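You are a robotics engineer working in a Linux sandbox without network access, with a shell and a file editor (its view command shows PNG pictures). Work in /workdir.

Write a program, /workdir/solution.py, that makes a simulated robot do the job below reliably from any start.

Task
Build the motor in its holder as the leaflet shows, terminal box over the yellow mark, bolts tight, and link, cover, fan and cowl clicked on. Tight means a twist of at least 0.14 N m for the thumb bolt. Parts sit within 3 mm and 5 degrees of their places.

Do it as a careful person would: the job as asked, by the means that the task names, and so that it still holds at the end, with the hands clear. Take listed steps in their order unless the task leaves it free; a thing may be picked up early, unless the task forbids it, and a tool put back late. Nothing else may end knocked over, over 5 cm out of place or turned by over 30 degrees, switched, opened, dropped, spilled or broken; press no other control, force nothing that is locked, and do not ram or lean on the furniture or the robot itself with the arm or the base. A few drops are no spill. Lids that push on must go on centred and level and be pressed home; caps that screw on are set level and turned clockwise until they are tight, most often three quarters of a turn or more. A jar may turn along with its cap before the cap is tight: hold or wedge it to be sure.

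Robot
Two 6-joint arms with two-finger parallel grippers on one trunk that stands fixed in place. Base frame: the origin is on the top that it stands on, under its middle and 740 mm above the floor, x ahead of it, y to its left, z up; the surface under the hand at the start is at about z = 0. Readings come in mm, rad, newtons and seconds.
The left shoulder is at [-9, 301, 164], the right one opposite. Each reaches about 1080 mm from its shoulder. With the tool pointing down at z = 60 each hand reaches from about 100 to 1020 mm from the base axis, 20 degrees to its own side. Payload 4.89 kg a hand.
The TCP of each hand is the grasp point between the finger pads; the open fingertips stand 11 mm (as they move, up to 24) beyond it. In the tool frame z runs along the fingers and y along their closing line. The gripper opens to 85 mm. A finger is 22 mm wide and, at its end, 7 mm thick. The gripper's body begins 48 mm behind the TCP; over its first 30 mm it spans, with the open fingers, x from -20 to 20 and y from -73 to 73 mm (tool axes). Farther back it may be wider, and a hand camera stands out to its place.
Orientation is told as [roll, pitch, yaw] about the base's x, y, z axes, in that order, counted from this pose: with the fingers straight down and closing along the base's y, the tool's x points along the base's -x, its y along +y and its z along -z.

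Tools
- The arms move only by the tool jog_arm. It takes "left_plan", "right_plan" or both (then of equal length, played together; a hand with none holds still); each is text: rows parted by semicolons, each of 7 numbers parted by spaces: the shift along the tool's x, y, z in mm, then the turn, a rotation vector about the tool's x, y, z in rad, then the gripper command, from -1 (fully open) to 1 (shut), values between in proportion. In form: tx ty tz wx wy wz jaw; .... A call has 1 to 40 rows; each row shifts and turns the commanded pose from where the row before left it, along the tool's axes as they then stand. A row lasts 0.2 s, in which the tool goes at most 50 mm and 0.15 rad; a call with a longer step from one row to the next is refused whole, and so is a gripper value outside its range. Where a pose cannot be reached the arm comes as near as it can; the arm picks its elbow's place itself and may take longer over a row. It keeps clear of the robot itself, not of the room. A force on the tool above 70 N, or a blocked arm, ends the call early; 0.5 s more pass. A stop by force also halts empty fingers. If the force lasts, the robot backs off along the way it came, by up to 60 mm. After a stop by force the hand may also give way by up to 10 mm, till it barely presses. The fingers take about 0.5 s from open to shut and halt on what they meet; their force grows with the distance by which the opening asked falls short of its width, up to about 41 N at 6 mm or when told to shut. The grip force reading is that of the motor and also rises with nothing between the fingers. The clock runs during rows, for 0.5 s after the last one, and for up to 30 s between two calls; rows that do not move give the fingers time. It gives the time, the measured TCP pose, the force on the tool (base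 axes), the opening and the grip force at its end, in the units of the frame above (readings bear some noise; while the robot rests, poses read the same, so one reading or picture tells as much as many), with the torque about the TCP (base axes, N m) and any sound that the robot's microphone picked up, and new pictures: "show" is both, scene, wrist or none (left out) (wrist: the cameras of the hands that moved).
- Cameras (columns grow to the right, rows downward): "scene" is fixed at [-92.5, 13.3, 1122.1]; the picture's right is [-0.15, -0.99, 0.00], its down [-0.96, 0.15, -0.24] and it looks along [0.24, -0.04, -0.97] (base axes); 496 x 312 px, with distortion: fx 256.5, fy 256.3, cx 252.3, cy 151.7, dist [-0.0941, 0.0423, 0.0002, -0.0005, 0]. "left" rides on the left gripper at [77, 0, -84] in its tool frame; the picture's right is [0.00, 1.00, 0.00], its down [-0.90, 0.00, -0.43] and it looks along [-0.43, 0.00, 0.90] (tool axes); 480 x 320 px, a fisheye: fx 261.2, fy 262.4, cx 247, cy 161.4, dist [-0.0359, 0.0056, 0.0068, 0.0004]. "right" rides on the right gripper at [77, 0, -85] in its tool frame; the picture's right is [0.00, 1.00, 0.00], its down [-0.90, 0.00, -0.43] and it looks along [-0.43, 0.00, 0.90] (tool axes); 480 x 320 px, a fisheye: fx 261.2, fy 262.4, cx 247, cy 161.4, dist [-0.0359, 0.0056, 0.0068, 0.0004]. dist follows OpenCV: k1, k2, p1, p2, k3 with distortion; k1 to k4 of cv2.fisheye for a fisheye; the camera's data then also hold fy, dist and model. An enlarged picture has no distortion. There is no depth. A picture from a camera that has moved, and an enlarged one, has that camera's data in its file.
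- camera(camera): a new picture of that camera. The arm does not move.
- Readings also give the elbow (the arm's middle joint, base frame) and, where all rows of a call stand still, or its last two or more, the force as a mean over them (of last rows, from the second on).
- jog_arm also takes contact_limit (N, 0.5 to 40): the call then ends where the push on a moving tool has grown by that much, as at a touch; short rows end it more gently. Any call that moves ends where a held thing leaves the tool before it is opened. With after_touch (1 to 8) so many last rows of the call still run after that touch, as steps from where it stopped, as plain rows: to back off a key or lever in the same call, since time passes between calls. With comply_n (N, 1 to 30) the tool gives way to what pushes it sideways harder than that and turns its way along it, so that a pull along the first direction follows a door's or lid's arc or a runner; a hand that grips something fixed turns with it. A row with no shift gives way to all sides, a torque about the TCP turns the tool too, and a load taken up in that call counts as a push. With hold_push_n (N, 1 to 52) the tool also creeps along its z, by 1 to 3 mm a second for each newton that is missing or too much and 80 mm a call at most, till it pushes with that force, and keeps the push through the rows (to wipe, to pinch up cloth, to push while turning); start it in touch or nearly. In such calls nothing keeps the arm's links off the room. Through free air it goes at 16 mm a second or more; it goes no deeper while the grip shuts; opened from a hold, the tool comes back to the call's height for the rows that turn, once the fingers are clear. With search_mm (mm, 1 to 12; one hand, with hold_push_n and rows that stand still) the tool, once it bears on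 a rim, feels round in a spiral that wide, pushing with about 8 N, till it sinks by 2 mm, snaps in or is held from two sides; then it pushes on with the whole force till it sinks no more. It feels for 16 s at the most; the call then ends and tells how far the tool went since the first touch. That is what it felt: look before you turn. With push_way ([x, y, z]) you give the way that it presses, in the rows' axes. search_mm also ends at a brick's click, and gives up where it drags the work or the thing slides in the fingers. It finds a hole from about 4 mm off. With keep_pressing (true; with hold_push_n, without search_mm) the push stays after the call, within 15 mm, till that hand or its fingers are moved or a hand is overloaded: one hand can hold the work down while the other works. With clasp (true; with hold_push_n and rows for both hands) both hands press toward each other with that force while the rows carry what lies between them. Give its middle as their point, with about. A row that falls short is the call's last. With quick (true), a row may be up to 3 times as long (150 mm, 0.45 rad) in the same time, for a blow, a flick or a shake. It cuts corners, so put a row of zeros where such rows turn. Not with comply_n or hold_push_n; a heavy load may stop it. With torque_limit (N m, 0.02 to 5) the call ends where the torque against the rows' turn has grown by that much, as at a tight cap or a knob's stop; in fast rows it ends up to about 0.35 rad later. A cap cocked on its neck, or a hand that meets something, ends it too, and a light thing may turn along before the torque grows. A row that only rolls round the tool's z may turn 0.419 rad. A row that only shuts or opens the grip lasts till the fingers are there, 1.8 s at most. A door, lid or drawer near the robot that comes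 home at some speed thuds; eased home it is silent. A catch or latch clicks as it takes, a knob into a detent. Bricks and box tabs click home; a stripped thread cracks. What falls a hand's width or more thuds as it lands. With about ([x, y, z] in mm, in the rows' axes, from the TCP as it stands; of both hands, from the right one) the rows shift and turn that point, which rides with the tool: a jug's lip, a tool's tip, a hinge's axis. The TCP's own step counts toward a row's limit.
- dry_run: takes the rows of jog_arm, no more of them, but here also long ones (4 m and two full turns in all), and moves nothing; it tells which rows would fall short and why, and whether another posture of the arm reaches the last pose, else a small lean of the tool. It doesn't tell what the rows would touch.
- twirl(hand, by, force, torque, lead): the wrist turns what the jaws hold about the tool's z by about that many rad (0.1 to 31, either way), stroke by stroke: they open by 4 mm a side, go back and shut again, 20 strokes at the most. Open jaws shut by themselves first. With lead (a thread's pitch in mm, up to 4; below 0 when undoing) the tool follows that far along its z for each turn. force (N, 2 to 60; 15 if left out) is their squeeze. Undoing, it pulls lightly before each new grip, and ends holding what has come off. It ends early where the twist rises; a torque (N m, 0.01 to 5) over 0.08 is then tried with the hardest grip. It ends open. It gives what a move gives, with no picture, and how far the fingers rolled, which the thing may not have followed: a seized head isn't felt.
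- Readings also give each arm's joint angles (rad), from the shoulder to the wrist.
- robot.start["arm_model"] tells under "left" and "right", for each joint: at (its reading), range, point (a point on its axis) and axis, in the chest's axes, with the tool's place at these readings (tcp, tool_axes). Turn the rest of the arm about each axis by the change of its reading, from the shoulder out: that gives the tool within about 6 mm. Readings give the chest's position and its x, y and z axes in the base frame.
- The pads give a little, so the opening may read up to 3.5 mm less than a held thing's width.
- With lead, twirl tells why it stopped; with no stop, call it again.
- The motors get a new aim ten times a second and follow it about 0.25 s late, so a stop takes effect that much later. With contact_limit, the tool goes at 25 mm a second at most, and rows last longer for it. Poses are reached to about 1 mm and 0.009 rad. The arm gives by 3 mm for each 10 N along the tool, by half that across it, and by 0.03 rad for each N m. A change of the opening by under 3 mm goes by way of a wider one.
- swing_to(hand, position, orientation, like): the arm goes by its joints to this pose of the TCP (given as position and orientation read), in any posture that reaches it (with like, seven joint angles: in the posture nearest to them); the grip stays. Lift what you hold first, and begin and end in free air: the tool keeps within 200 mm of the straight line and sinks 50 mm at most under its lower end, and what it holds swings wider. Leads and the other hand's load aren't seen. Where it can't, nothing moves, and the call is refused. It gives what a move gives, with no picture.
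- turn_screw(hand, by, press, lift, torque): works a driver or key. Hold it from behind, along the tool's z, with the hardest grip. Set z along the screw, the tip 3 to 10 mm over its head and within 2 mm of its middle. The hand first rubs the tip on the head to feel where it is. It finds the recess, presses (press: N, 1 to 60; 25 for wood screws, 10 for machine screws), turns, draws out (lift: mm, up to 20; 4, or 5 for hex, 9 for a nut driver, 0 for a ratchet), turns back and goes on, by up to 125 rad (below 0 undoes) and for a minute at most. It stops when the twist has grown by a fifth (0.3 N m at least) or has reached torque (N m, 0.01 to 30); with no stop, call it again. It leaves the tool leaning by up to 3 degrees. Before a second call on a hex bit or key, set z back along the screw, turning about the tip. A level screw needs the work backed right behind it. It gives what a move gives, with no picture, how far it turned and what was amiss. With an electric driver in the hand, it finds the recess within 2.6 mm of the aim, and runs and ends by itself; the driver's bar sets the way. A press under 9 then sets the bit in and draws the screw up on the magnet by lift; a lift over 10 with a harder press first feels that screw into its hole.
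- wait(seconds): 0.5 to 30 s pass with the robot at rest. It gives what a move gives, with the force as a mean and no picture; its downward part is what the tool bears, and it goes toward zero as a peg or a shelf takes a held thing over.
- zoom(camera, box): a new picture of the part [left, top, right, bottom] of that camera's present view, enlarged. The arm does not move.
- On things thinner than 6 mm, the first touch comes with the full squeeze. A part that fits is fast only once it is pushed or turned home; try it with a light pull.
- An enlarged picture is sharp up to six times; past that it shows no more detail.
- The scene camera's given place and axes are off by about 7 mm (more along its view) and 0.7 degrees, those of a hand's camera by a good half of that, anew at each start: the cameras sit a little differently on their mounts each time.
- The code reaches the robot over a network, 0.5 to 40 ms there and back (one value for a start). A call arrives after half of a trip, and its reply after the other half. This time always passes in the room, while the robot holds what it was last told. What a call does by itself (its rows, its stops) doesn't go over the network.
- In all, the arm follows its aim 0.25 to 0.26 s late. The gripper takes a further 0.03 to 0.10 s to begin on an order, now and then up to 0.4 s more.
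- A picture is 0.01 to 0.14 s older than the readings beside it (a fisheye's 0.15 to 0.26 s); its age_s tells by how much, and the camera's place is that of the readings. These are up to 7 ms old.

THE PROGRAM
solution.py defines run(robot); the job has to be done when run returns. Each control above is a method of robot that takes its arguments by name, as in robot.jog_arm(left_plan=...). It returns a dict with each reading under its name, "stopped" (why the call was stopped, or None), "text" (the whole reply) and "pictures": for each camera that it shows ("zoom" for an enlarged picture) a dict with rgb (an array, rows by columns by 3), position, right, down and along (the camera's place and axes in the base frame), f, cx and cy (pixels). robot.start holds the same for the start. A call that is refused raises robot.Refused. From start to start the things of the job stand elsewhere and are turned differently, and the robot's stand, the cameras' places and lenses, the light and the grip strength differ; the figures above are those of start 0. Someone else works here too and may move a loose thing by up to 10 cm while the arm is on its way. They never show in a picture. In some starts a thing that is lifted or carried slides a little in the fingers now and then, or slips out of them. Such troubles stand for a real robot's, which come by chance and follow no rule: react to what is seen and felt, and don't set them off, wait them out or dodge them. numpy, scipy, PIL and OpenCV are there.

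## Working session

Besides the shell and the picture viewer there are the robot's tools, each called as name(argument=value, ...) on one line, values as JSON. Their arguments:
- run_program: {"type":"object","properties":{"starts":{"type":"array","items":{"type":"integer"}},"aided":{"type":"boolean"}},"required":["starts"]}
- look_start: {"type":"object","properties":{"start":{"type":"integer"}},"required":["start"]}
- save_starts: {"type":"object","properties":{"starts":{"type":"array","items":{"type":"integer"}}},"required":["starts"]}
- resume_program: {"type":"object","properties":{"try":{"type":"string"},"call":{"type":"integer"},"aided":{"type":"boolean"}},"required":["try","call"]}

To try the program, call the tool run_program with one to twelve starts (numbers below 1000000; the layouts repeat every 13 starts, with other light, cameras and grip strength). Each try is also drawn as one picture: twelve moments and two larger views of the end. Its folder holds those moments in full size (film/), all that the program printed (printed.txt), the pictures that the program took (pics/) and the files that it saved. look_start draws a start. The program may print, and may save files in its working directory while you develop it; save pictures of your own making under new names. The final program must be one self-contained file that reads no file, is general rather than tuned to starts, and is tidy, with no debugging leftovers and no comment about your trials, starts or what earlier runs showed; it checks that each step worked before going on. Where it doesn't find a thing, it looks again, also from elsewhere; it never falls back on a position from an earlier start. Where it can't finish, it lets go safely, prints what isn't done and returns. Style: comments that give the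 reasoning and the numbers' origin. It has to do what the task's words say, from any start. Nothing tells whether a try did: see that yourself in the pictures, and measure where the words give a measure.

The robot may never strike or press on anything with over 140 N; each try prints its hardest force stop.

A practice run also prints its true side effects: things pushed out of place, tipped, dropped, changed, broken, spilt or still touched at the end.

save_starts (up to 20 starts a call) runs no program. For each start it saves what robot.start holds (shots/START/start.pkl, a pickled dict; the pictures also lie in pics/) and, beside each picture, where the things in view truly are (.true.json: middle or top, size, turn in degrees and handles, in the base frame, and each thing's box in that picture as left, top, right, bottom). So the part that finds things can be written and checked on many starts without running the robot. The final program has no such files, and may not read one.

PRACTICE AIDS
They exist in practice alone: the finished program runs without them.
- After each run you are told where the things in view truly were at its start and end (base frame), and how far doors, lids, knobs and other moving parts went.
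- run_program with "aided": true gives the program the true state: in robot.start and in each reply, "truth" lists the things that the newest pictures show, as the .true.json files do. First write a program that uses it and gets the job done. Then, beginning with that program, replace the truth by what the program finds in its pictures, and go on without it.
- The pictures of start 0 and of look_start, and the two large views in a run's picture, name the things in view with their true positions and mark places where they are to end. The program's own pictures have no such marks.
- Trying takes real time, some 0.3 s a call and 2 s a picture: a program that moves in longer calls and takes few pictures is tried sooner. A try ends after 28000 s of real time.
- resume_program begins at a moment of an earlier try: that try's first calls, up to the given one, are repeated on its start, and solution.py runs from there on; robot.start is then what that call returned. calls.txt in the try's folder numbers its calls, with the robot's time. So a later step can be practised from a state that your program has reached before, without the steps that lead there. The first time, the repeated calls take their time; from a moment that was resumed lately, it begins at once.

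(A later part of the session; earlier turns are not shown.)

```bash
cd /workdir && ls && wc -l src/*.py dev/*.py && cat src/a_head.py src/b_motion.py
```

```text
dev
old
pics
runs
shots
solution.py
src
start0
tmp
tools
   77 src/a_head.py
  219 src/b_motion.py
  320 src/c_vision.py
  140 src/d_parts.py
  181 src/e_bench.py
  396 src/f_job.py
   34 dev/dbg.py
   18 dev/e1.py
   13 dev/e2.py
   20 dev/e3.py
   23 dev/e4.py
   26 dev/e5.py
   49 dev/e6.py
   76 dev/e7.py
    7 dev/e7a.py
    4 dev/e7b.py
   17 dev/e8.py
   14 dev/e9.py
   23 dev/hooks.py
   71 dev/lib0.py
    5 dev/quiet.py
 1733 total
import collections
import functools
import itertools

import cv2
import numpy as np
from scipy.optimize import least_squares
from scipy.spatial.distance import cdist
from scipy.spatial.transform import Rotation

# ---------------------------------------------------------------------------
# Poses: 4 x 4 matrices in the base frame, mm and rad
# ---------------------------------------------------------------------------

DOWN = np.diag([-1.0, 1.0, -1.0, 1.0])      # the tool's axes at orientation [0, 0, 0]
DEG = np.pi / 180


def pose(x=0.0, y=0.0, z=0.0, yaw=0.0, pitch=0.0, roll=0.0):
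    T = np.eye(4)
    T[:3, :3] = Rotation.from_euler('xyz', [roll, pitch, yaw]).as_matrix()
    T[:3, 3] = x, y, z
    return T


def nudge(v):
    """The pose that shifts by v[:3] and turns by the rotation vector v[3:]."""
    T = np.eye(4)
    T[:3, :3] = Rotation.from_rotvec(v[3:]).as_matrix()
    T[:3, 3] = v[:3]
    return T


def inv(T):
    return np.linalg.inv(T)


def apply(T, points):
    return np.asarray(points, float) @ T[:3, :3].T + T[:3, 3]


def as_vector(T):
    return np.r_[T[:3, 3], Rotation.from_matrix(T[:3, :3]).as_rotvec()]


def wrap(angle, period=2 * np.pi):
    return (angle + period / 2) % period - period / 2


def yaw_of(T):
    return np.arctan2(T[1, 0], T[0, 0])


def tilt_of(T):
    return np.arccos(np.clip(T[2, 2], -1, 1))


def raised(T, dz):
    return pose(z=dz) @ T


def at_height(T, z):
    return raised(T, z - T[2, 3])


def norm(v):
    return np.linalg.norm(v, axis=-1)


def unit(v):
    return v / (norm(v)[..., None] + 1e-12)


class Trouble(Exception):
    """A step did not work out; the caller may try it again."""


# ---------------------------------------------------------------------------
# The arms: kinematics, clearance and moves
# ---------------------------------------------------------------------------

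# Link lengths, read from robot.start["arm_model"].
SHOULDER_Z, UPPER_ARM, FOREARM, WRIST, HAND = 164.0, 425.0, 392.0, 100.0, 242.0
SHOULDER_SIDE, HAND_SIDE = 138.0, 134.0      # offsets from the plane of the forearm
STIFFNESS = 2.7                              # N for each mm that the tool is told to go too far

# The robot is modelled by balls (x, y, z, radius), sized so that they touch within about 10 mm
# of where dry_run refuses. These are the camera mast between the arms: foot, bracket and pole.
MAST = np.array([[0, 0, 5, 51], [0, 0, 28, 51], [-3, 0, 77, 38], [-35, 0, 77, 38], [-67, 0, 77, 38]]
                + [[-5 - 0.235 * h, 0, 130 + h, 16] for h in range(0, 600, 20)], float)


def tip_reach(opening):
    """How far the fingertips stand beyond the TCP: they swing on 57 mm links."""
    return np.sqrt(57.0 ** 2 - (opening / 2 - 5.4) ** 2) - 32.6


def hand_balls(opening):
    """The hand and its camera in the tool frame."""
    half, tip = opening / 2, tip_reach(opening)
    balls = [[0, 0, -80, 40], [0, 0, -115, 45], [0, 0, -150, 45], [0, 0, -185, 45],
             [0, 0, -220, 45], [0, 0, -255, 45], [80, 0, -98, 22], [52, 0, -112, 22]]
    for s in (-1, 1):
        balls += [[x, s * (half + 3.5), tip - z, 4] for x in (-7, 0, 7) for z in (3.5, 10, 17)]
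        balls += [[0, s * (half + 8), tip - 30, 11], [0, s * (half + 14), tip - 52, 17],
                  [0, s * (42 + half / 4), -61, 21]]
    return np.array(balls, float)


def gap(balls, others):
    """The least distance between two sets of balls."""
    return (cdist(balls[:, :3], others[:, :3]) - balls[:, 3:] - others[:, 3]).min()


def moved_balls(T, balls):
    return np.column_stack([apply(T, balls[:, :3]), balls[:, 3]])


def ball_chain(a, b, radius, count):
    return np.append(a, radius) + np.outer(np.arange(count) / (count - 1), np.append(b - a, 0))


class Arm:
    """One arm. It keeps track of the commanded pose (aim), from which jog_arm's rows count."""

    def __init__(self, robot, side, readings):
        self.robot, self.side, self.readings = robot, side, readings
        self.sign = 1 if side == 'left' else -1
        self.base = np.array([60.0, 420.0 * self.sign, SHOULDER_Z])
        self.aim = self.measured()
        self.opening = 85.0         # as commanded
        self.mount = MOUNT          # the camera's pose in the tool frame, until it is calibrated
        self.heard = ''

    # Readings

    def read(self, name):
        return np.array(self.readings[self.side + '_' + name], float)

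    def measured(self):
        roll, pitch, yaw = self.read('orientation')
        return pose(*self.read('position'), yaw, pitch, roll) @ DOWN

    def width(self):
        return float(self.read('grip_width'))

    def call(self, tool, **arguments):
        reply = getattr(self.robot, tool)(**arguments)
        self.readings.update(reply)
        self.heard += str(reply.get('heard', ''))
        return reply

    # Geometry

    def posture(self, T):
        """For a tool pose, elbow up: the arm's heading, its last joint's angle (twist), the
        wrist's distance from the shoulder (span) and the links' balls. None if out of reach."""
        along = T[:3, 2]
        knuckle = T[:3, 3] - HAND * along
        dx, dy = (knuckle - self.base)[:2]
        reach = np.hypot(dx, dy)
        if reach < HAND_SIDE + 10:
            return None
        heading = np.arctan2(dy, dx) + self.sign * np.arcsin(HAND_SIDE / reach)
        out = np.array([np.cos(heading), np.sin(heading), 0])
        side = self.sign * np.array([out[1], -out[0], 0])
        link = unit(self.sign * np.cross(side, along))
        wrist = knuckle - WRIST * link - HAND_SIDE * side
        r, z = (wrist - self.base) @ out, wrist[2] - SHOULDER_Z
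        span = np.hypot(r, z)
        if not 100 < span < UPPER_ARM + FOREARM - 10:
            return None
        lift = np.arctan2(z, r) + np.arccos(
            (UPPER_ARM ** 2 + span ** 2 - FOREARM ** 2) / (2 * UPPER_ARM * span))
        elbow = self.base + UPPER_ARM * (np.cos(lift) * out + [0, 0, np.sin(lift)])
        offset = SHOULDER_SIDE * side
        upper = np.vstack([[*self.base[:2], 16, 105], ball_chain(self.base * [1, 1, 0], self.base, 76, 5),
                           ball_chain(self.base, self.base + 1.1 * offset, 80, 5),
                           ball_chain(self.base + offset, elbow + offset, 45, 12)])
        lower = np.vstack([ball_chain(elbow + offset, elbow, 50, 4), ball_chain(elbow, wrist, 43, 12),
                           ball_chain(wrist, knuckle - WRIST * link, 36, 6),
                           ball_chain(knuckle - (WRIST + 28) * link, knuckle, 39, 6)])
        twist = np.arctan2(np.cross(link, T[:3, 0]) @ along, -link @ T[:3, 0])
        return dict(heading=heading, twist=twist, span=span, upper=upper, lower=lower)

    def balls(self, T):
        p = self.posture(T)
        return np.vstack([p['upper'], p['lower'], moved_balls(T, hand_balls(85))])

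    def clearance(self, T, hand, around):
        """The room (mm) that arm and hand have at a tool pose, from the arm itself and from the
        balls around. The last joint ends at 175 degrees; dry_run stops the span at 153 mm."""
        p = self.posture(T)
        if p is None or abs(p['twist']) > 168 * DEG or abs(p['heading']) > 165 * DEG:
            return -100.0
        hand = moved_balls(T, hand)
        return min(p['span'] - 153, gap(hand, p['upper']), gap(np.vstack([hand, p['lower']]), around))

    def coordinates(self, T):
        """x, y, z, yaw, pitch, roll, with the yaw counted as the last joint has to go."""
        roll, pitch, yaw = Rotation.from_matrix((T @ DOWN)[:3, :3]).as_euler('xyz')
        p = self.posture(T)
        middle = p['heading'] + p['twist'] if p else 0.0
        return np.r_[T[:3, 3], middle + wrap(yaw - middle), pitch, roll]

    def path(self, targets, step=45.0, turn=0.14, start=None):
        """The poses of the rows that lead from the aim through the targets in straight lines."""
        poses, a = [], self.coordinates(self.aim if start is None else start)
        for b in map(self.coordinates, targets):
            n = int(np.ceil(max(norm((b - a)[:3]) / step, np.abs(b - a)[3:].sum() / turn) - 1e-6))
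            poses += [pose(*(a + (b - a) * i / n)) @ DOWN for i in range(1, n + 1)]
            a = b
        return poses or [targets[-1]]

    def polar(self, heading, reach, z):
        """Tool down, last joint in its middle; the heading counts outward from straight ahead."""
        return pose(*self.base[:2], z, self.sign * heading) @ pose(reach, -self.sign * HAND_SIDE) @ DOWN

    def parking_way(self):
        """Up, then round the base toward the mast: that turns the shoulder, which stands out
        sideways, to the back and leaves the table about this arm's foot to the other arm."""
        return [self.polar(-heading * DEG, 300 - heading, 620) for heading in (50, 67, 84, 100)]

    # Moves

    def plan(self, poses):
        jaw = np.clip(1 - self.opening / 42.5, -1, 1)
        rows = [np.r_[as_vector(inv(a) @ b), jaw] for a, b in zip([self.aim] + poses, poses)]
        return {self.side + '_plan': ';'.join(' '.join('%.5f' % v for v in row) for row in rows)}

    def can_go(self, targets):
        try:
            reply = self.robot.dry_run(**self.plan(self.path(targets, 400, 0.7)))
        except self.robot.Refused:
            return False
        return 'fall short' not in reply['text']

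    def follow(self, poses, **options):
        """Jog through the poses. Gives why it stopped, or None; after a stop or a push the
        commanded pose is where the tool got to."""
        for i in range(0, len(poses), 40):
            rows = poses[i:i + 40]
            reply = self.call('jog_arm', **self.plan(rows), **options)
            stop = reply['stopped'] or ('out of reach' if 'out of reach' in reply['text'] else None)
            self.aim = self.measured() if stop or 'hold_push_n' in options else rows[-1]
            if stop:
                return stop
        return None

    def move(self, *targets, step=45.0):
        """Go through free air. The arm misses by more after a long last row, so that is split up."""
        poses = self.path(targets, step)
        before = ([self.aim] + poses)[-2]
        stop = self.follow(poses[:-1] + self.path(poses[-1:], 15, start=before) + poses[-1:])
        if norm((self.measured() - targets[-1])[:3, 3]) > (4 if stop else 15):
            self.aim = self.measured()
            raise Trouble(stop or 'the %s arm did not get there' % self.side)

    def settle(self, T):
        """Go to T exactly. Part of the error stays from move to move and part is drawn anew at
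        each approach (0.6 mm), so only 70 % of it is corrected at a time."""
        self.move(T, step=15)
        for _ in range(4):
            error = as_vector(inv(T) @ self.measured())
            if norm(error[:2]) < 0.7 and abs(error[2]) < 1.2 and norm(error[3:]) < 0.01:
                break
            self.aim = T @ nudge(0.7 * error)
            self.move(raised(T, 2), T)

    def lower(self, z, step=1.6):
        """Sink to the height z, by default at 8 mm/s, where a touch on steel stays gentle.
        True if it touched; the commanded pose then stays on its line."""
        T = at_height(self.aim, z)
        touched = self.follow(self.path([T], step), contact_limit=6) is not None
        if touched:
            self.aim = at_height(T, self.measured()[2, 3])
        return touched

    def press(self, force):
        """Push down with about this force and ease off again."""
        self.follow(self.path([raised(self.aim, -force / STIFFNESS)], 1.3))
        self.follow([at_height(self.aim, self.measured()[2, 3])])

    def feel_in(self, force):
        """Let the held part, which bears on a rim, feel for its hole."""
        self.follow([self.aim] * 3, hold_push_n=force, search_mm=4, push_way=(-self.aim[2, :3]).tolist())

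    def set_opening(self, opening):
        self.opening = opening
        self.follow([self.aim])

    def holds(self, width):
        """The pads give, so the opening reads up to 3.5 mm less than what they hold."""
        return self.opening < width and width - 3.5 < self.width() < width + 1.5
```

```bash
cd /workdir && cat src/c_vision.py
```

```text
# ---------------------------------------------------------------------------
# Pictures, and fitting the edges of a known shape to them
# ---------------------------------------------------------------------------

# The hand camera in the tool frame as its data give it; the true mount is calibrated.
MOUNT = np.array([[0, -0.90278, -0.43010, 77.0], [1, 0, 0, 0],
                  [0, -0.43010, 0.90278, -84.6], [0, 0, 0, 1]])


def tone(colours):
    """The root of the colours, so that edges in dark and in bright places count alike."""
    return 16 * np.sqrt(colours + 4)


def edge_tensor(image):
    gy, gx = np.gradient(tone(image), axis=(0, 1))
    return np.dstack([(gx * gx).sum(2), 2 * (gx * gy).sum(2), (gy * gy).sum(2)])


def edginess(tensor, nx, ny):
    """Near 1 where an edge is well over the grain and within some 15 degrees of this normal."""
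    across = tensor @ np.float32([nx * nx, nx * ny, ny * ny])
    return across / (across + 12 * (tensor[..., 0] + tensor[..., 2] - across) + 9)


def likeness(colours, paint):
    """How well colours fit a paint, from 0 to 1. Ratios stand up to the cameras' exposure."""
    r, g, b = np.moveaxis(colours, -1, 0) + 4
    tint = np.maximum(r, b) / np.minimum(r, b)
    measure, none, full = {'red': (r / g, 1.15, 1.4), 'blue': (b / r, 1.2, 1.6),
                           'yellow': (np.minimum(r, g) / b, 1.25, 1.5),
                           'grey': (tint, 1.7, 1.45), 'black': (g * tint, 130, 90)}[paint]
    return np.clip((measure - none) / (full - none), 0, 1)


class View:
    """An enlarged picture of a hand camera. The tool's place comes from the readings, its axes
    from the camera's data, which tell them ten times finer."""

    def __init__(self, picture, position, mount, opening):
        self.picture, self.mount, self.opening = picture, mount, opening
        self.image = cv2.GaussianBlur(np.asarray(picture['rgb'], np.float32), (0, 0), 0.8)
        axes = np.eye(4)
        axes[:3, :3] = np.transpose([picture[k] for k in ('right', 'down', 'along')])
        self.tool = nudge(np.r_[position, as_vector(axes @ inv(MOUNT))[3:]])
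        self.tensor = edge_tensor(cv2.GaussianBlur(self.image, (0, 0), 1.0))

    @property
    def camera(self):
        return self.tool @ self.mount

    def pixels(self, points):
        """Where points, given in the camera's frame, lie in the picture."""
        p = self.picture
        return points[..., :2] / np.maximum(points[..., 2:], 1.0) * p['f'] + [p['cx'], p['cy']]

    def project(self, points):
        return self.pixels(apply(inv(self.camera), points))

    def inside(self, uv, margin=2):
        rows, columns = self.image.shape[:2]
        return np.all((uv > margin) & (uv < [columns - 1 - margin, rows - 1 - margin]), axis=-1)

    def colours(self, uv):
        """Bilinear samples of the picture."""
        rows, columns = self.image.shape[:2]
        uv = np.clip(uv, 0, [columns - 1.001, rows - 1.001])
        i, j = uv[..., 1].astype(int), uv[..., 0].astype(int)
        a, b = (uv[..., 1] - i)[..., None], (uv[..., 0] - j)[..., None]
        im = self.image
        return ((1 - a) * ((1 - b) * im[i, j] + b * im[i, j + 1])
                + a * ((1 - b) * im[i + 1, j] + b * im[i + 1, j + 1]))

    def unhidden(self, points):
        """Which points, given in the base frame, the hand itself does not hide."""
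        half, tip = self.opening / 2, tip_reach(self.opening)
        hand = [box(0, 0, 42, 80, -90, -46)]
        for s in (-1, 1):
            hand += [box(0, s * (half + 3.5), 24, 9, tip - 40, tip + 1),
                     box(0, s * (half + 9), 20, 14, tip - 45, tip - 14),
                     box(0, s * (half + 17), 38, 36, tip - 80, tip - 37)]
        return ~hidden(hand, apply(inv(self.tool), points), self.mount[:3, 3])


def box(x, y, length, width, z0, z1):
    return 'box', np.array([x - length / 2, y - width / 2, z0]), np.array([x + length / 2, y + width / 2, z1])


def drum(x, y, radius, z0, z1):
    return ('drum',) + box(x, y, 2 * radius, 2 * radius, z0, z1)[1:]


def hidden(solids, points, eye):
    """Which points have one of the solids between them and the eye. Drums count as open at the
    top for what sits inside them."""
    ray = unit(eye - points) + 1e-9
    covered = np.zeros(len(points), bool)
    for kind, low, high in solids:
        low, high = low + 0.15, high - 0.15      # a solid does not hide its own edges
        t0, t1 = (low - points) / ray, (high - points) / ray
        enter, leave = np.minimum(t0, t1).max(1), np.maximum(t0, t1).min(1)
        if kind == 'drum':
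            offset, level = (points - (low + high) / 2)[:, :2], (ray[:, :2] ** 2).sum(1)
            middle = -(offset * ray[:, :2]).sum(1) / level
            chord = middle ** 2 - ((offset ** 2).sum(1) - ((high - low)[0] / 2) ** 2) / level
            half = np.sqrt(np.maximum(chord, 0))
            enter, leave = np.maximum(enter, middle - half), np.minimum(leave, middle + half)
            leave[(enter < 0) & (leave == t1[:, 2])] = 0
        covered |= leave > np.maximum(enter, 0)
    return covered


def arc(radius, z, x=0.0, y=0.0, start=0.0, end=360.0, count=48):
    """Edge samples (point, tangent) along a level circle."""
    a = np.radians(start + (end - start) * (np.arange(count) + 0.5) / count)
    c, s = np.cos(a), np.sin(a)
    return np.c_[x + radius * c, y + radius * s, z + 0 * a, -s, c, 0 * a]


def line(a, b, count=8):
    a, b = np.array(a, float), np.array(b, float)
    return np.c_[a + np.linspace(0.12, 0.88, count)[:, None] * (b - a), np.tile(unit(b - a), (count, 1))]


def outline(corners, z, count=8):
    return np.vstack([line((*a, z), (*b, z), count) for a, b in zip(corners, corners[1:] + corners[:1])])


def rectangle(x, y, length, width, z, count=8):
    signs = (-1, -1), (1, -1), (1, 1), (-1, 1)
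    return outline([(x + i * length / 2, y + j * width / 2) for i, j in signs], z, count)


class Shape:
    """What a thing looks like: its sharp edges, the solids that it fills, the drums whose flanks
    show, and spots that bear its paint. It repeats after period degrees (0: it is round)."""

    def __init__(self, period, paint, spots, edges, solids, flanks=()):
        self.period, self.paint, self.spots = period, paint, spots[:, :3]
        self.edges, self.solids, self.flanks = np.vstack(edges), list(solids), list(flanks)
        self.radius, self.height = norm(self.edges[:, :2]).max(), self.edges[:, 2].max()
        self.middle = self.edges[:, :3].mean(0)

    def top(self, T):
        return apply(T, self.edges[:, :3])[:, 2].max()

    def turnings(self, T, step):
        """T turned about the vertical through the middle, to each yaw that looks different."""
        pivot = pose(*apply(T, self.middle))
        period = 360 if tilt_of(T) > 20 * DEG else self.period
        return [pivot @ pose(yaw=yaw * DEG) @ inv(pivot) @ T
                for yaw in range(-period // 2, period // 2 or 1, step)]

    def room(self, T, balls):
        """The least distance between the balls and the thing at T."""
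        points, least = apply(inv(T), balls[:, :3]), np.inf
        for kind, low, high in self.solids:
            outside = np.maximum(low - points, points - high)
            if kind == 'drum':
                outside[:, 0] = norm((points - (low + high) / 2)[:, :2]) - (high - low)[0] / 2
                outside[:, 1] = 0
            least = min(least, (norm(np.maximum(outside, 0)) - balls[:, 3]).min())
        return least

    def samples(self, eye):
        found = [self.edges]
        for _, low, high in self.flanks:
            middle, radius = (low + high)[:2] / 2, (high[0] - low[0]) / 2
            to_eye = eye[:2] - middle
            spread = np.arccos(min(radius / (norm(to_eye) + 1e-9), 1.0))
            for a in np.arctan2(to_eye[1], to_eye[0]) + np.array([-spread, spread]):
                at = middle + radius * np.array([np.cos(a), np.sin(a)])
                found.append(line((*at, low[2]), (*at, high[2]), 10))
        return np.vstack(found)

    def drawn(self, view, T, others=None):
        """Pixels and normals of the edge samples with the thing at T, and which of them show
        (worked out only if the other things, pairs of shape and pose, are given)."""
        to_camera = inv(view.camera) @ T
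        eye = inv(to_camera)[:3, 3]
        s = self.samples(eye)
        uv = view.pixels(apply(to_camera, s[:, :3]))
        if others is None:
            return uv, None, None
        tangent = unit(view.pixels(apply(to_camera, s[:, :3] + 0.1 * s[:, 3:])) - uv)
        points = apply(T, s[:, :3])
        shows = view.inside(uv) & ~hidden(self.solids, s[:, :3], eye) & view.unhidden(points)
        for shape, at in others:
            shows &= ~hidden(shape.solids, apply(inv(at), points), apply(inv(at), view.camera[:3, 3]))
        return uv, tangent[:, ::-1] * [1, -1], shows


def edge_profiles(view, uv, normal, reach):
    """Edge strength along each normal, every half pixel."""
    steps = np.arange(-np.ceil(reach) - 1.5, np.ceil(reach) + 1.75, 0.5)
    grid = uv[:, None] + steps[:, None] * normal[:, None]
    along = normal[:, None, ::-1] * [1, -1]
    profile = tone(sum(view.colours(grid + k * along) for k in (-1.5, 0, 1.5)) / 3)
    return steps[1:-1], norm(profile[:, 2:] - profile[:, :-2])


def nearest_edges(view, uv, normal, reach):
    """For each sample the offset (pixels) of the likeliest edge within reach, and its weight."""
    steps, g = edge_profiles(view, uv, normal, reach)
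    before, at, after, steps = g[:, :-2], g[:, 1:-1], g[:, 2:], steps[1:-1]
    weight = at ** 2 / (at ** 2 + 4.0 ** 2)      # the grain of a plain surface gives about 1
    merit = ((at >= before) & (at > after)) * np.sqrt(at) * weight * np.exp(-(steps / reach) ** 2)
    best = np.arange(len(uv)), merit.argmax(1)
    curve = np.minimum(before[best] - 2 * at[best] + after[best], -1e-6)
    offset = steps[best[1]] + np.clip(0.25 * (before[best] - after[best]) / curve, -0.5, 0.5)
    return offset, weight[best] * (merit[best] > 0)


def fit_edges(views, draw, spread, reaches, start=None):
    """Gauss-Newton on parameters x, with a prior of this spread about zero, so that the edges
    of draw(x, view, full) meet those of the pictures. Gives x and the share of edges met."""
    spread = np.array(spread, float)
    x = np.zeros(len(spread)) if start is None else np.array(start, float)
    for reach in reaches:
        matches = []
        for view in views:
            uv, normal, shows = draw(x, view, True)
            offset, weight = nearest_edges(view, uv[shows], normal[shows], reach)
            slopes = [((draw(x + step, view, False)[0] - uv) * normal).sum(1)[shows] / 1e-3
                      for step in np.diag(spread) * 1e-3]
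            matches.append(np.c_[offset, weight, np.transpose(slopes)])
        matches = np.vstack(matches)
        offset, weight, J = matches[:, 0], matches[:, 1], matches[:, 2:]
        change = np.zeros(len(x))
        for scale in (reach, reach / 2, reach / 4, reach / 4):
            w = weight / (1 + ((offset - J @ change) / scale) ** 2) ** 2
            change = np.linalg.solve((J.T * w) @ J + np.eye(len(x)), (J.T * w) @ offset - x / spread)
        x = x + change * spread
    met = weight * (np.abs(offset - J @ change) < 1.2)
    return x, met.sum() / max(len(met), 20)


def likely_shifts(view, uv, normal, reach):
    """Slide the drawn edges over the picture by up to reach pixels: the best (score, shift)s."""
    r = int(reach)
    tensor = np.pad(view.tensor, ((r, r), (r, r), (0, 0)))
    total = np.zeros((2 * r + 1, 2 * r + 1), np.float32)
    for (j, i), (nx, ny) in zip(np.round(uv).astype(int), normal):
        total += edginess(tensor[i:i + 2 * r + 1, j:j + 2 * r + 1], nx, ny)
    rows, columns = np.nonzero(total == cv2.dilate(total, np.ones((7, 7))))
    best = np.argsort(-total[rows, columns])[:2]
    return [(total[i, j] / max(len(uv), 20), np.array([j - r, i - r]))
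            for i, j in zip(rows[best], columns[best])]


def locate(view, shape, guesses, reach, spread, others=()):
    """The pose that fits the picture best, within reach (mm) of one of the guesses, and the share
    of its edges met. spread: how far x, y, z and the turns about them may change, in base axes."""
    spread = np.maximum(spread, 1e-5)

    def varied(T, x):
        pivot = pose(*apply(T, shape.middle))
        return pivot @ nudge(x) @ inv(pivot) @ T

    starts = []
    for T in guesses:
        uv, normal, shows = shape.drawn(view, T, others)
        at = apply(T, shape.middle)
        slopes = (view.project(at + np.eye(3)) - view.project(at)).T
        pixels = min(reach * norm(slopes).max() + 2, 100)
        for score, shift in likely_shifts(view, uv[shows], normal[shows], pixels):
            move = spread[:3] * (np.linalg.pinv(slopes * spread[:3]) @ shift)
            starts.append((score, pose(*move) @ T))
    fits = []
    for _, T in sorted(starts, key=lambda s: -s[0])[:4]:
        def draw(x, v, full):
            return shape.drawn(v, varied(T, x), others if full else None)
        x, share = fit_edges([view], draw, spread, (8, 6, 4, 3, 2.5))
        fits.append((varied(T, x), share))
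    return max(fits, key=lambda f: f[1])


def candidates(view, middle, radius, shape, rest, cell=1.25):
    """The likeliest (score, pose)s of a shape that rests like this within radius of middle.
    The picture is redrawn as plans of the table at several heights. In such a plan a level edge
    has its true shape wherever it lies, so the shape can be slid over the whole of it."""
    steps = np.arange(-radius, radius, cell)
    grid = np.dstack(np.meshgrid(middle[0] + steps, middle[1] + steps))
    n, border = len(steps), 100

    @functools.cache
    def plan(z):
        uv = view.project(np.dstack([grid, np.full((n, n), z)]))
        image = cv2.remap(view.image, np.float32(uv), None, cv2.INTER_LINEAR)
        seen = np.float32(view.inside(uv, 3))
        return image, edge_tensor(image) * seen[..., None], seen

    @functools.cache
    def layer(z, what):
        """The evidence at a height for a paint, or for an edge with its normal at this angle."""
        image, tensor, seen = plan(z)
        if isinstance(what, str):
            return np.pad(likeness(image, what) * seen, border)
        edges = edginess(tensor, np.cos(what * DEG), np.sin(what * DEG))
        return np.pad(edges - 0.7 * cv2.blur(edges, (15, 15)), border)      # clutter counts for less

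    def mean(points, whats):
        cells = np.round(points[:, :2] / cell).astype(int) + border
        return sum(layer(3 * round(z / 3), what)[i:i + n, j:j + n]
                   for (j, i), z, what in zip(cells, points[:, 2], whats)) / len(points)

    samples = shape.samples(apply(inv(rest), [0, 0, 1e4]))
    level = samples[np.abs(samples[:, 3:] @ rest[2, :3]) < 0.3]
    poses, scores = shape.turnings(rest, 10), []
    for T in poses:
        tangents = level[:, 3:] @ T[:2, :3].T
        normals = np.degrees(np.arctan2(tangents[:, 0], -tangents[:, 1]))
        edges = mean(apply(T, level[:, :3]), np.round(normals / 15) % 12 * 15)
        scores.append(edges * (mean(apply(T, shape.spots), itertools.repeat(shape.paint)) + 0.1))
    best, which = np.max(scores, axis=0), np.argmax(scores, axis=0)
    peaks = np.argwhere((best == cv2.dilate(best, np.ones((21, 21)))) & (best > 0.05))
    peaks = sorted(map(tuple, peaks), key=lambda peak: -best[peak])[:3]
    return [(best[peak], pose(*grid[peak]) @ poses[which[peak]]) for peak in peaks]
```

```bash
cd /workdir && cat src/d_parts.py src/e_bench.py
```

```text
# ---------------------------------------------------------------------------
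# The kit. Sizes are measured in enlarged pictures. Each part's frame has its origin under its
# middle, z up, x along the ears and the terminal box (or the yellow mark) toward -y.
# ---------------------------------------------------------------------------

BOLT_X, SOCKET_Y = 40.0, -41.2


def eared_edges(z, hole):
    """The outline of a 56 mm disc with its two drilled ears."""
    edges = [arc(28, z, 0, 0, 20, 160, 20), arc(28, z, 0, 0, 200, 340, 20)]
    for s in (-1, 1):
        edges += [arc(8, z, s * BOLT_X, 0, -90 * s, 180 - 90 * s, 10), arc(hole, z, s * BOLT_X, count=12)]
        edges += [line((s * 28, y, z), (s * BOLT_X, y, z), 5) for y in (-8, 8)]
    return edges


def eared_solids(z):
    return [drum(0, 0, 28, 0, z), box(0, 0, 2 * BOLT_X, 16, 0, z),
            drum(-BOLT_X, 0, 8, 0, z), drum(BOLT_X, 0, 8, 0, z)]


def turned(paint, spots, edges, *steps):
    """A round part from its edges and its steps (radius, z0, z1)."""
    solids = [drum(0, 0, *step) for step in steps]
    return Shape(0, paint, spots, edges, solids, solids)


def block_edges(length, width, z0, z1):
    corners = [(i * length / 2, j * width / 2) for i in (-1, 1) for j in (-1, 1)]
    return ([rectangle(0, 0, length, width, z, 10) for z in (z0, z1)]
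            + [line((*c, z0), (*c, z1), 6) for c in corners])


PINS = [drum(i * 40.1, j * 12.6, 4, 7, 54) for i in (-1, 1) for j in (-1, 1)]
HOLDER = Shape(360, 'yellow', rectangle(0, -49.1, 54, 12, 7.5, 4),
               [rectangle(0, -49.1, 60.3, 18.25, 7.5, 16), rectangle(0, -4.15, 139.8, 108.6, 7.2),
                arc(30.1, 37.4), arc(19.3, 36.4)],
               [drum(0, 0, 30.1, 0, 36.4), box(0, -4.15, 139.8, 108.6, 0, 7.2)] + PINS, PINS)
BLOCK = Shape(180, 'grey', rectangle(0, 0, 140, 40, 34, 4), block_edges(150, 50, 0, 34),
              [box(0, 0, 150, 50, 0, 34)])
DRIVE_SHIELD = Shape(180, 'blue', arc(25.7, 14, count=16),
                     eared_edges(13.1, 3.05) + [arc(23.3, 16.3), arc(21.0, 16.3), arc(17.5, 18),
                                                arc(14.25, 18), arc(5.73, 12.4, count=24)],
                     eared_solids(12.4))
BEARING = turned('red', arc(9.1, 8, count=16),
                 [arc(13, 7.4), arc(11.1, 8), arc(7.2, 8), arc(5.35, 7.4, count=24)], (13, 0, 7.4))
STATOR = Shape(360, 'yellow', np.r_[arc(26.2, 40, count=12), line((-4, -48.8, 25), (4, -48.8, 25), 4)],
               eared_edges(40, 3.6) + [arc(24.5, 40), rectangle(0, SOCKET_Y, 25, 19, 25),
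                                       rectangle(0, -48.8, 10.1, 2.75, 25, 4)],
               eared_solids(40) + [box(0, SOCKET_Y, 25, 19, 10, 25)])
LINK = Shape(360, 'red', np.r_[line((-8, -7, 20), (-8, 3, 20), 4), line((8, -7, 20), (8, 3, 20), 4)],
             block_edges(21.8, 15.9, 7, 19.6) + [rectangle(0, -6, 10.1, 3.8, 20.1)]
             + [line((x, -8.1, 7), (x, -8.1, 20)) for x in (-5.05, 5.05)],
             [box(0, 0, 21.8, 15.9, 7, 19.6)])
COVER = Shape(180, 'black', rectangle(0, 0, 22, 16, 25, 4), block_edges(29.9, 24, 0, 24.5),
              [box(0, 0, 29.9, 24, 0, 24.5)])
ROTOR = turned('grey', arc(11, 64, count=16),
               [arc(3, 108, count=20), arc(4, 107, count=16), arc(5, 92.6, count=16), arc(15.9, 63)],
               (3.95, 92.6, 107), (4.96, 63, 92.6), (15.9, 42, 63), (4.96, 0, 42))
SLEEVE = turned('yellow', arc(6.7, 10, count=16), [arc(8, 10), arc(5.9, 10), arc(8, 0, count=24)], (8, 0, 10))
REAR_SHIELD = Shape(180, 'grey', arc(14, 20, count=16),
                    eared_edges(19.9, 3.4) + [arc(25.1, 25), arc(22.3, 25.8), arc(5.7, 20.2, count=24)],
                    eared_solids(19.9) + [drum(0, 0, 25, 20, 25)])
BOLT = turned('black', arc(6, 77, count=12), [arc(9.6, 77), arc(9.75, 65.1)],
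              (9.85, 65.1, 77), (2.5, 0, 65.1))
FAN = Shape(0, 'grey', arc(6, 18, count=12), [arc(7.5, 18), arc(4.25, 18, count=32), arc(21.5, 2)],
            [drum(0, 0, 7.5, 0, 18), drum(0, 0, 21.5, 0, 2)], [drum(0, 0, 7.5, 10, 18)])
COWL = turned('blue', np.r_[arc(24.8, 25, count=12), arc(5, 25, count=4)],
              [arc(27.95, 25), arc(9, 25, count=24), arc(21.65, 25)], (27.95, 0, 25))



class Part:
    """One step of the leaflet.

    floor: the height at which the part is laid out; seat: its place in the holder's frame;
    host: the part that guides it; entry: how far above the seat the fit begins;
    widths: what the fingers hold at each turn of the hand on the part (degrees);
    tips: how far down the part the fingertips may come; click: it has to click home;
    drop: how far it slides on by itself, since the fingers cannot follow it to its seat;
    topples: pitch and roll (degrees) of the ways in which it may lie after a fall."""

    def __init__(self, name, shape, floor, seat, host, entry, widths, tips, click=False, drop=0, topples=()):
        self.name, self.shape, self.floor = name, shape, floor
        self.seat, self.host, self.entry = pose(*seat), host, entry
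        self.widths, self.tips, self.click, self.drop, self.topples = widths, tips, click, drop, topples
        self.place = None           # where it was last seen
        self.tried = []             # (arm, turn) of the grips tried on it
        self.play = None            # once fitted: the move from its ideal seat to where it sits

    def rests(self):
        """How it may be resting at the origin: as laid out, or anyhow once a hand has gone for it."""
        rests = [pose(z=self.floor)]
        for pitch, roll in self.topples if self.tried else ():
            R = pose(pitch=pitch * DEG, roll=roll * DEG)
            lowest = apply(R, self.shape.edges[:, :3])[:, 2].min()
            rests.append(pose(*-apply(R, self.shape.middle)[:2], -lowest) @ R)
        return rests

    def grip(self, turn, lean=0):
        """The tool's pose in the part's frame. It leans about the fingers' closing line, which
        lowers one corner of the 22 mm wide tips."""
        tips = pose(0, 0, self.tips + 11 * abs(np.sin(lean * DEG)), turn * DEG, lean * DEG)
        return tips @ DOWN @ pose(z=-tip_reach(self.widths[turn]))

    def balls(self):
        """The part as small balls in its own frame."""
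        points = self.shape.edges[::5, :3]
        points = np.r_[points, points * [1, 1, 0]]
        return np.c_[points, np.ones(len(points))]


def leaflet_steps():
    def round_about(width):
        return dict.fromkeys(range(0, 360, 30), width)

    between_ears = dict.fromkeys((0, 30, 150, 180, 210, 330), 56)
    flat, sides = [(0, 0)], [(90, 0), (0, 90), (-90, 0), (0, -90)]
    drive = Part('drive shield', DRIVE_SHIELD, 0, (0, 0, 34), None, 22, between_ears, 4.5)
    stator = Part('stator', STATOR, 0, (0, 0, 48), drive, 7, between_ears, 27.5)
    rotor = Part('rotor', ROTOR, 4, (0, 0, 14), stator, 48, round_about(10), 75, topples=[(90, 0), (75, 0)])
    rear = Part('rear shield', REAR_SHIELD, 0, (0, 0, 85), stator, 38, between_ears, 7)
    return [drive,
            Part('first bearing', BEARING, 13, (0, 0, 48), drive, 5, round_about(26), 0.5, drop=3.5, topples=flat),
            stator,
            Part('link', LINK, 0, (0, SOCKET_Y, 67), stator, 6, {0: 16, 90: 22, 180: 16, 270: 22}, 9,
                 click=True, topples=sides),
            Part('cover', COVER, 0, (0, SOCKET_Y, 66), stator, 21, {0: 24, 90: 30, 180: 24, 270: 30}, 6,
                 click=True, topples=sides[:2]),
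            rotor,
            Part('sleeve', SLEEVE, 13, (0, 0, 78), rotor, 45, round_about(16), -2, drop=8, topples=flat + sides[:1]),
            Part('second bearing', BEARING, 13, (0, 0, 88), rotor, 35, round_about(26), -2, drop=2, topples=flat),
            rear,
            Part('first bolt', BOLT, 4, (-BOLT_X, 0, 47), rear, 59, round_about(20), 64, topples=[(84, 0)]),
            Part('second bolt', BOLT, 4, (BOLT_X, 0, 47), rear, 59, round_about(20), 64, topples=[(84, 0)]),
            Part('fan', FAN, 0, (0, 0, 106), rear, 17, round_about(15), 10.5, click=True),
            Part('cowl', COWL, 0, (0, 0, 104.5), rear, 22, round_about(56), 6, click=True)]


# ---------------------------------------------------------------------------
# The bench: where things are, and how the hands get about among them
# ---------------------------------------------------------------------------

class Bench:
    """The arms stand too close together to work at once: one works, the other is parked."""

    def __init__(self, robot):
        self.robot = robot
        readings = dict(robot.start)
        self.arms = [Arm(robot, side, readings) for side in ('right', 'left')]
        self.arm = None
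        self.parts = leaflet_steps()
        self.holder = self.block = None
        self.station_xs = itertools.cycle((190, 230, 170))
        self.misses = []            # (shape, pose) where a close look did not find the shape

    def things(self, without=None):
        fixtures = [(HOLDER, self.holder), (BLOCK, self.block)]
        parts = [(p.shape, p.place) for p in self.parts if p is not without]
        return [(shape, T) for shape, T in fixtures + parts if T is not None]

    def other(self, arm):
        return self.arms[arm is self.arms[0]]

    def around(self, arm):
        """The rest of the robot while this arm works."""
        other = self.other(arm)
        return np.vstack([MAST, other.balls(other.parking_way()[-1])])

    def room(self, T, hand, without=None):
        """The distance between the hand at T and the nearest thing."""
        balls = moved_balls(T, hand)
        return min([shape.room(at, balls) for shape, at in self.things(without)
                    if norm((at - T)[:2, 3]) < shape.radius + 150] + [100.0])

    # Getting about

    def take(self, arm):
        """Make this the working arm."""
        if arm is self.arm:
            return
        other = self.other(arm)
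        if self.arm:
            self.travel(self.station(other, 0))
        else:
            for each in self.arms:      # the hands start over the leaflet, which is 265 mm high
                each.move(at_height(each.aim, 420))
        other.move(*other.parking_way())
        parked, self.arm = self.arm is not None, arm
        arm.move(*(arm.parking_way()[::-1] if parked else []), self.station(arm, 0))

    def station(self, arm, number, x=190):
        """Poses to look over the table from. The arm's own shoulder hides the table at its foot,
        so it looks at the middle (0) and at the other arm's side (1)."""
        return pose(x, arm.sign * (130 - 340 * number), 420, -arm.sign * 90 * DEG) @ DOWN

    def route(self, goal, load=None):
        """Up, across and down to the goal, no higher than need be, and by way of the open middle
        of the table if the robot is in the way. load: a part and its pose in the tool frame."""
        arm, around = self.arm, self.around(self.arm)
        hand, part = hand_balls(arm.opening if load is None else arm.width()), None
        if load:
            part, held = load
            hand = np.vstack([hand, moved_balls(held, part.balls())])
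        ends = arm.aim, goal
        vias = sorted(itertools.product((170, 240, 310), (-200, -100, 0, 100, 200)),
                      key=lambda via: sum(norm(T[:2, 3] - via) for T in ends))
        for via in [None] + vias:
            for z in range(100, 320, 20):
                way = [at_height(T, max(z, T[2, 3])) for T in ends]
                needed = min([20] + [arm.clearance(T, hand, around) - 2 for T in way])
                if via:
                    way[1:1] = [pose(*(via - T[:2, 3])) @ T for T in way]
                poses = way[:1] + arm.path(way[1:], 15, 0.2, way[0])
                if needed < -40 or any(arm.clearance(T, hand, around) < needed for T in poses[::2]):
                    break
                if all(self.room(T, hand, part) > 11 for T in poses):
                    return way + [goal]
        raise Trouble('the %s arm has no free way' % arm.side)

    def travel(self, goal, load=None):
        self.arm.move(*self.route(goal, load))

    # Looking

    def look(self, at, radius):
        """An enlarged picture of what lies within radius of a point."""
        arm, camera = self.arm, self.robot.start['pictures'][self.arm.side]
        ray = apply(inv(arm.measured() @ arm.mount), at)
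        off_axis = np.arctan2(norm(ray[:2]), ray[2])        # in a fisheye, pixels go by the angle
        middle = [camera['cx'], camera['cy']] + camera['f'] * off_axis * unit(ray[:2])
        half = max(36, camera['f'] * np.arctan(radius / norm(ray)))     # smaller boxes get no sharper
        middle = np.clip(middle, half, np.shape(camera['rgb'])[1::-1] - np.array(half))
        reply = self.robot.zoom(camera=arm.side, box=[int(c) for c in np.r_[middle - half, middle + half]])
        return View(reply['pictures']['zoom'], arm.read('position'), arm.mount, arm.width())

    def survey(self):
        """Look over the whole table with each arm in turn, each time from a somewhat different
        place, and find all that is not yet fitted."""
        x, loose = next(self.station_xs), [p for p in self.parts if p.play is None]
        rests = {p.shape: p.rests() for p in reversed(loose)}
        found = {shape: [] for shape in rests}
        first = self.arm or self.arms[0]
        for arm in first, self.other(first):
            self.take(arm)
            holders = [(0.4, self.holder)]      # the holder scores over 0.6, anything else about 0.3
            for number in (0, 1):
                self.travel(self.station(arm, number, x))
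                for middle_x in (70, 310):
                    middle = [middle_x, arm.aim[1, 3] - 60 * arm.sign, 0]
                    view = self.look(middle, 200)
                    for shape in rests:
                        found[shape] += [c for rest in rests[shape] for c in candidates(view, middle, 230, shape, rest)]
                    if self.holder is None:
                        holders += candidates(view, middle, 230, HOLDER, pose())
            self.holder = max(holders, key=lambda c: c[0])[1]
            if self.holder is not None and arm.mount is MOUNT:
                self.calibrate()
        if first.mount is MOUNT:
            raise Trouble('the holder was not in view')
        self.assign(loose, found)

    def assign(self, loose, found):
        """Each part takes its best match that is not taken; the plainest shapes choose last."""
        order = [STATOR, DRIVE_SHIELD, BEARING, SLEEVE, LINK, BOLT, COWL, REAR_SHIELD, FAN, COVER, ROTOR]
        bolts = [p for p in loose if p.shape is BOLT]
        for part in loose:
            part.place = None
        for part in sorted(loose, key=lambda p: order.index(p.shape)):
            shape, best = part.shape, 0.1
            axis = ball_chain(np.zeros(3), np.array([0, 0, shape.height]), 0.6 * min(shape.radius, 25), 4)
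            taken = [(s, at) for s, at in self.things() if s is not BLOCK]
            matches = found[shape]
            if shape is ROTOR and self.block is not None:       # grey on grey, it is hard to make out
                matches = matches + [(0.6, pose(*self.block[:2, 3], part.floor))]
            matches = [m for m in matches if all(s.room(at, moved_balls(m[1], axis)) > 0 for s, at in taken)]
            if part.tried:                                      # it may have fallen into the motor
                matches.append((0.25, self.holder @ part.seat))
            for score, T in matches:
                score *= 0.6 ** sum(s is shape and norm(apply(at - T, shape.middle)[:2]) < 20 for s, at in self.misses)
                if score > best:
                    best, part.place = score, T
            if len(bolts) == 2 and part is bolts[1] and part.place is not None:
                a, b = (bolt.place[:2, 3] for bolt in bolts)
                if abs(norm(b - a) - 112) < 15:                 # they stand at the block's two ends
                    self.block = pose(*(a + b) / 2, 0, np.arctan2(*(b - a)[::-1]))

    def calibrate(self):
        """The camera sits up to 5 mm off its given place, and the fits forgive about 1 mm. Seen
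        from several sides the holder must stand in one place: that gives mount and holder."""
        arm, hand, around = self.arm, hand_balls(85), self.around(self.arm)
        stands = [[self.holder @ pose(yaw=yaw * DEG) @ pose(x, 0, z) @ DOWN for x, z in ((0, 130), (40, 160))]
                  for yaw in range(0, 360, 30)]
        stands = sorted((pair for pair in stands if all(arm.clearance(T, hand, around) > 15 for T in pair)),
                        key=lambda pair: arm.coordinates(pair[0])[3])[:10]
        if len(stands) < 4:
            raise Trouble('the %s arm has no room over the holder' % arm.side)
        seen = []
        for i in range(4):
            self.travel(stands[round(i * (len(stands) - 1) / 3)][i % 2])
            view = self.look(apply(self.holder, [0, -8, 25]), 90)
            guesses = [self.holder @ pose(yaw=yaw * DEG, z=z) for yaw in range(-8, 9, 2) for z in (-3, 3)]
            T, share = locate(view, HOLDER, guesses, 18, [5, 5, 5, 0.02, 0.02, 0.05])
            if share > 0.4:
                seen.append((view, *HOLDER.drawn(view, T, ())))
        if len(seen) < 3:
            raise Trouble('the holder was not made out from close by')

        def misfit(x):
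            errors = [x[:6] / [3, 3, 3, 0.007, 0.007, 0.007]]       # the mounts' stated scatter
            for view, uv, normal, shows in seen:
                view.mount = MOUNT @ nudge(x[:6])
                drawn = HOLDER.drawn(view, self.holder @ pose(x[6], x[7], 0, x[8]))[0]
                errors.append(((drawn - uv) * normal).sum(1)[shows] / 3)
            return np.concatenate(errors)

        x = least_squares(misfit, np.zeros(9), x_scale='jac').x
        arm.mount, self.holder = MOUNT @ nudge(x[:6]), self.holder @ pose(x[6], x[7], 0, x[8])
```

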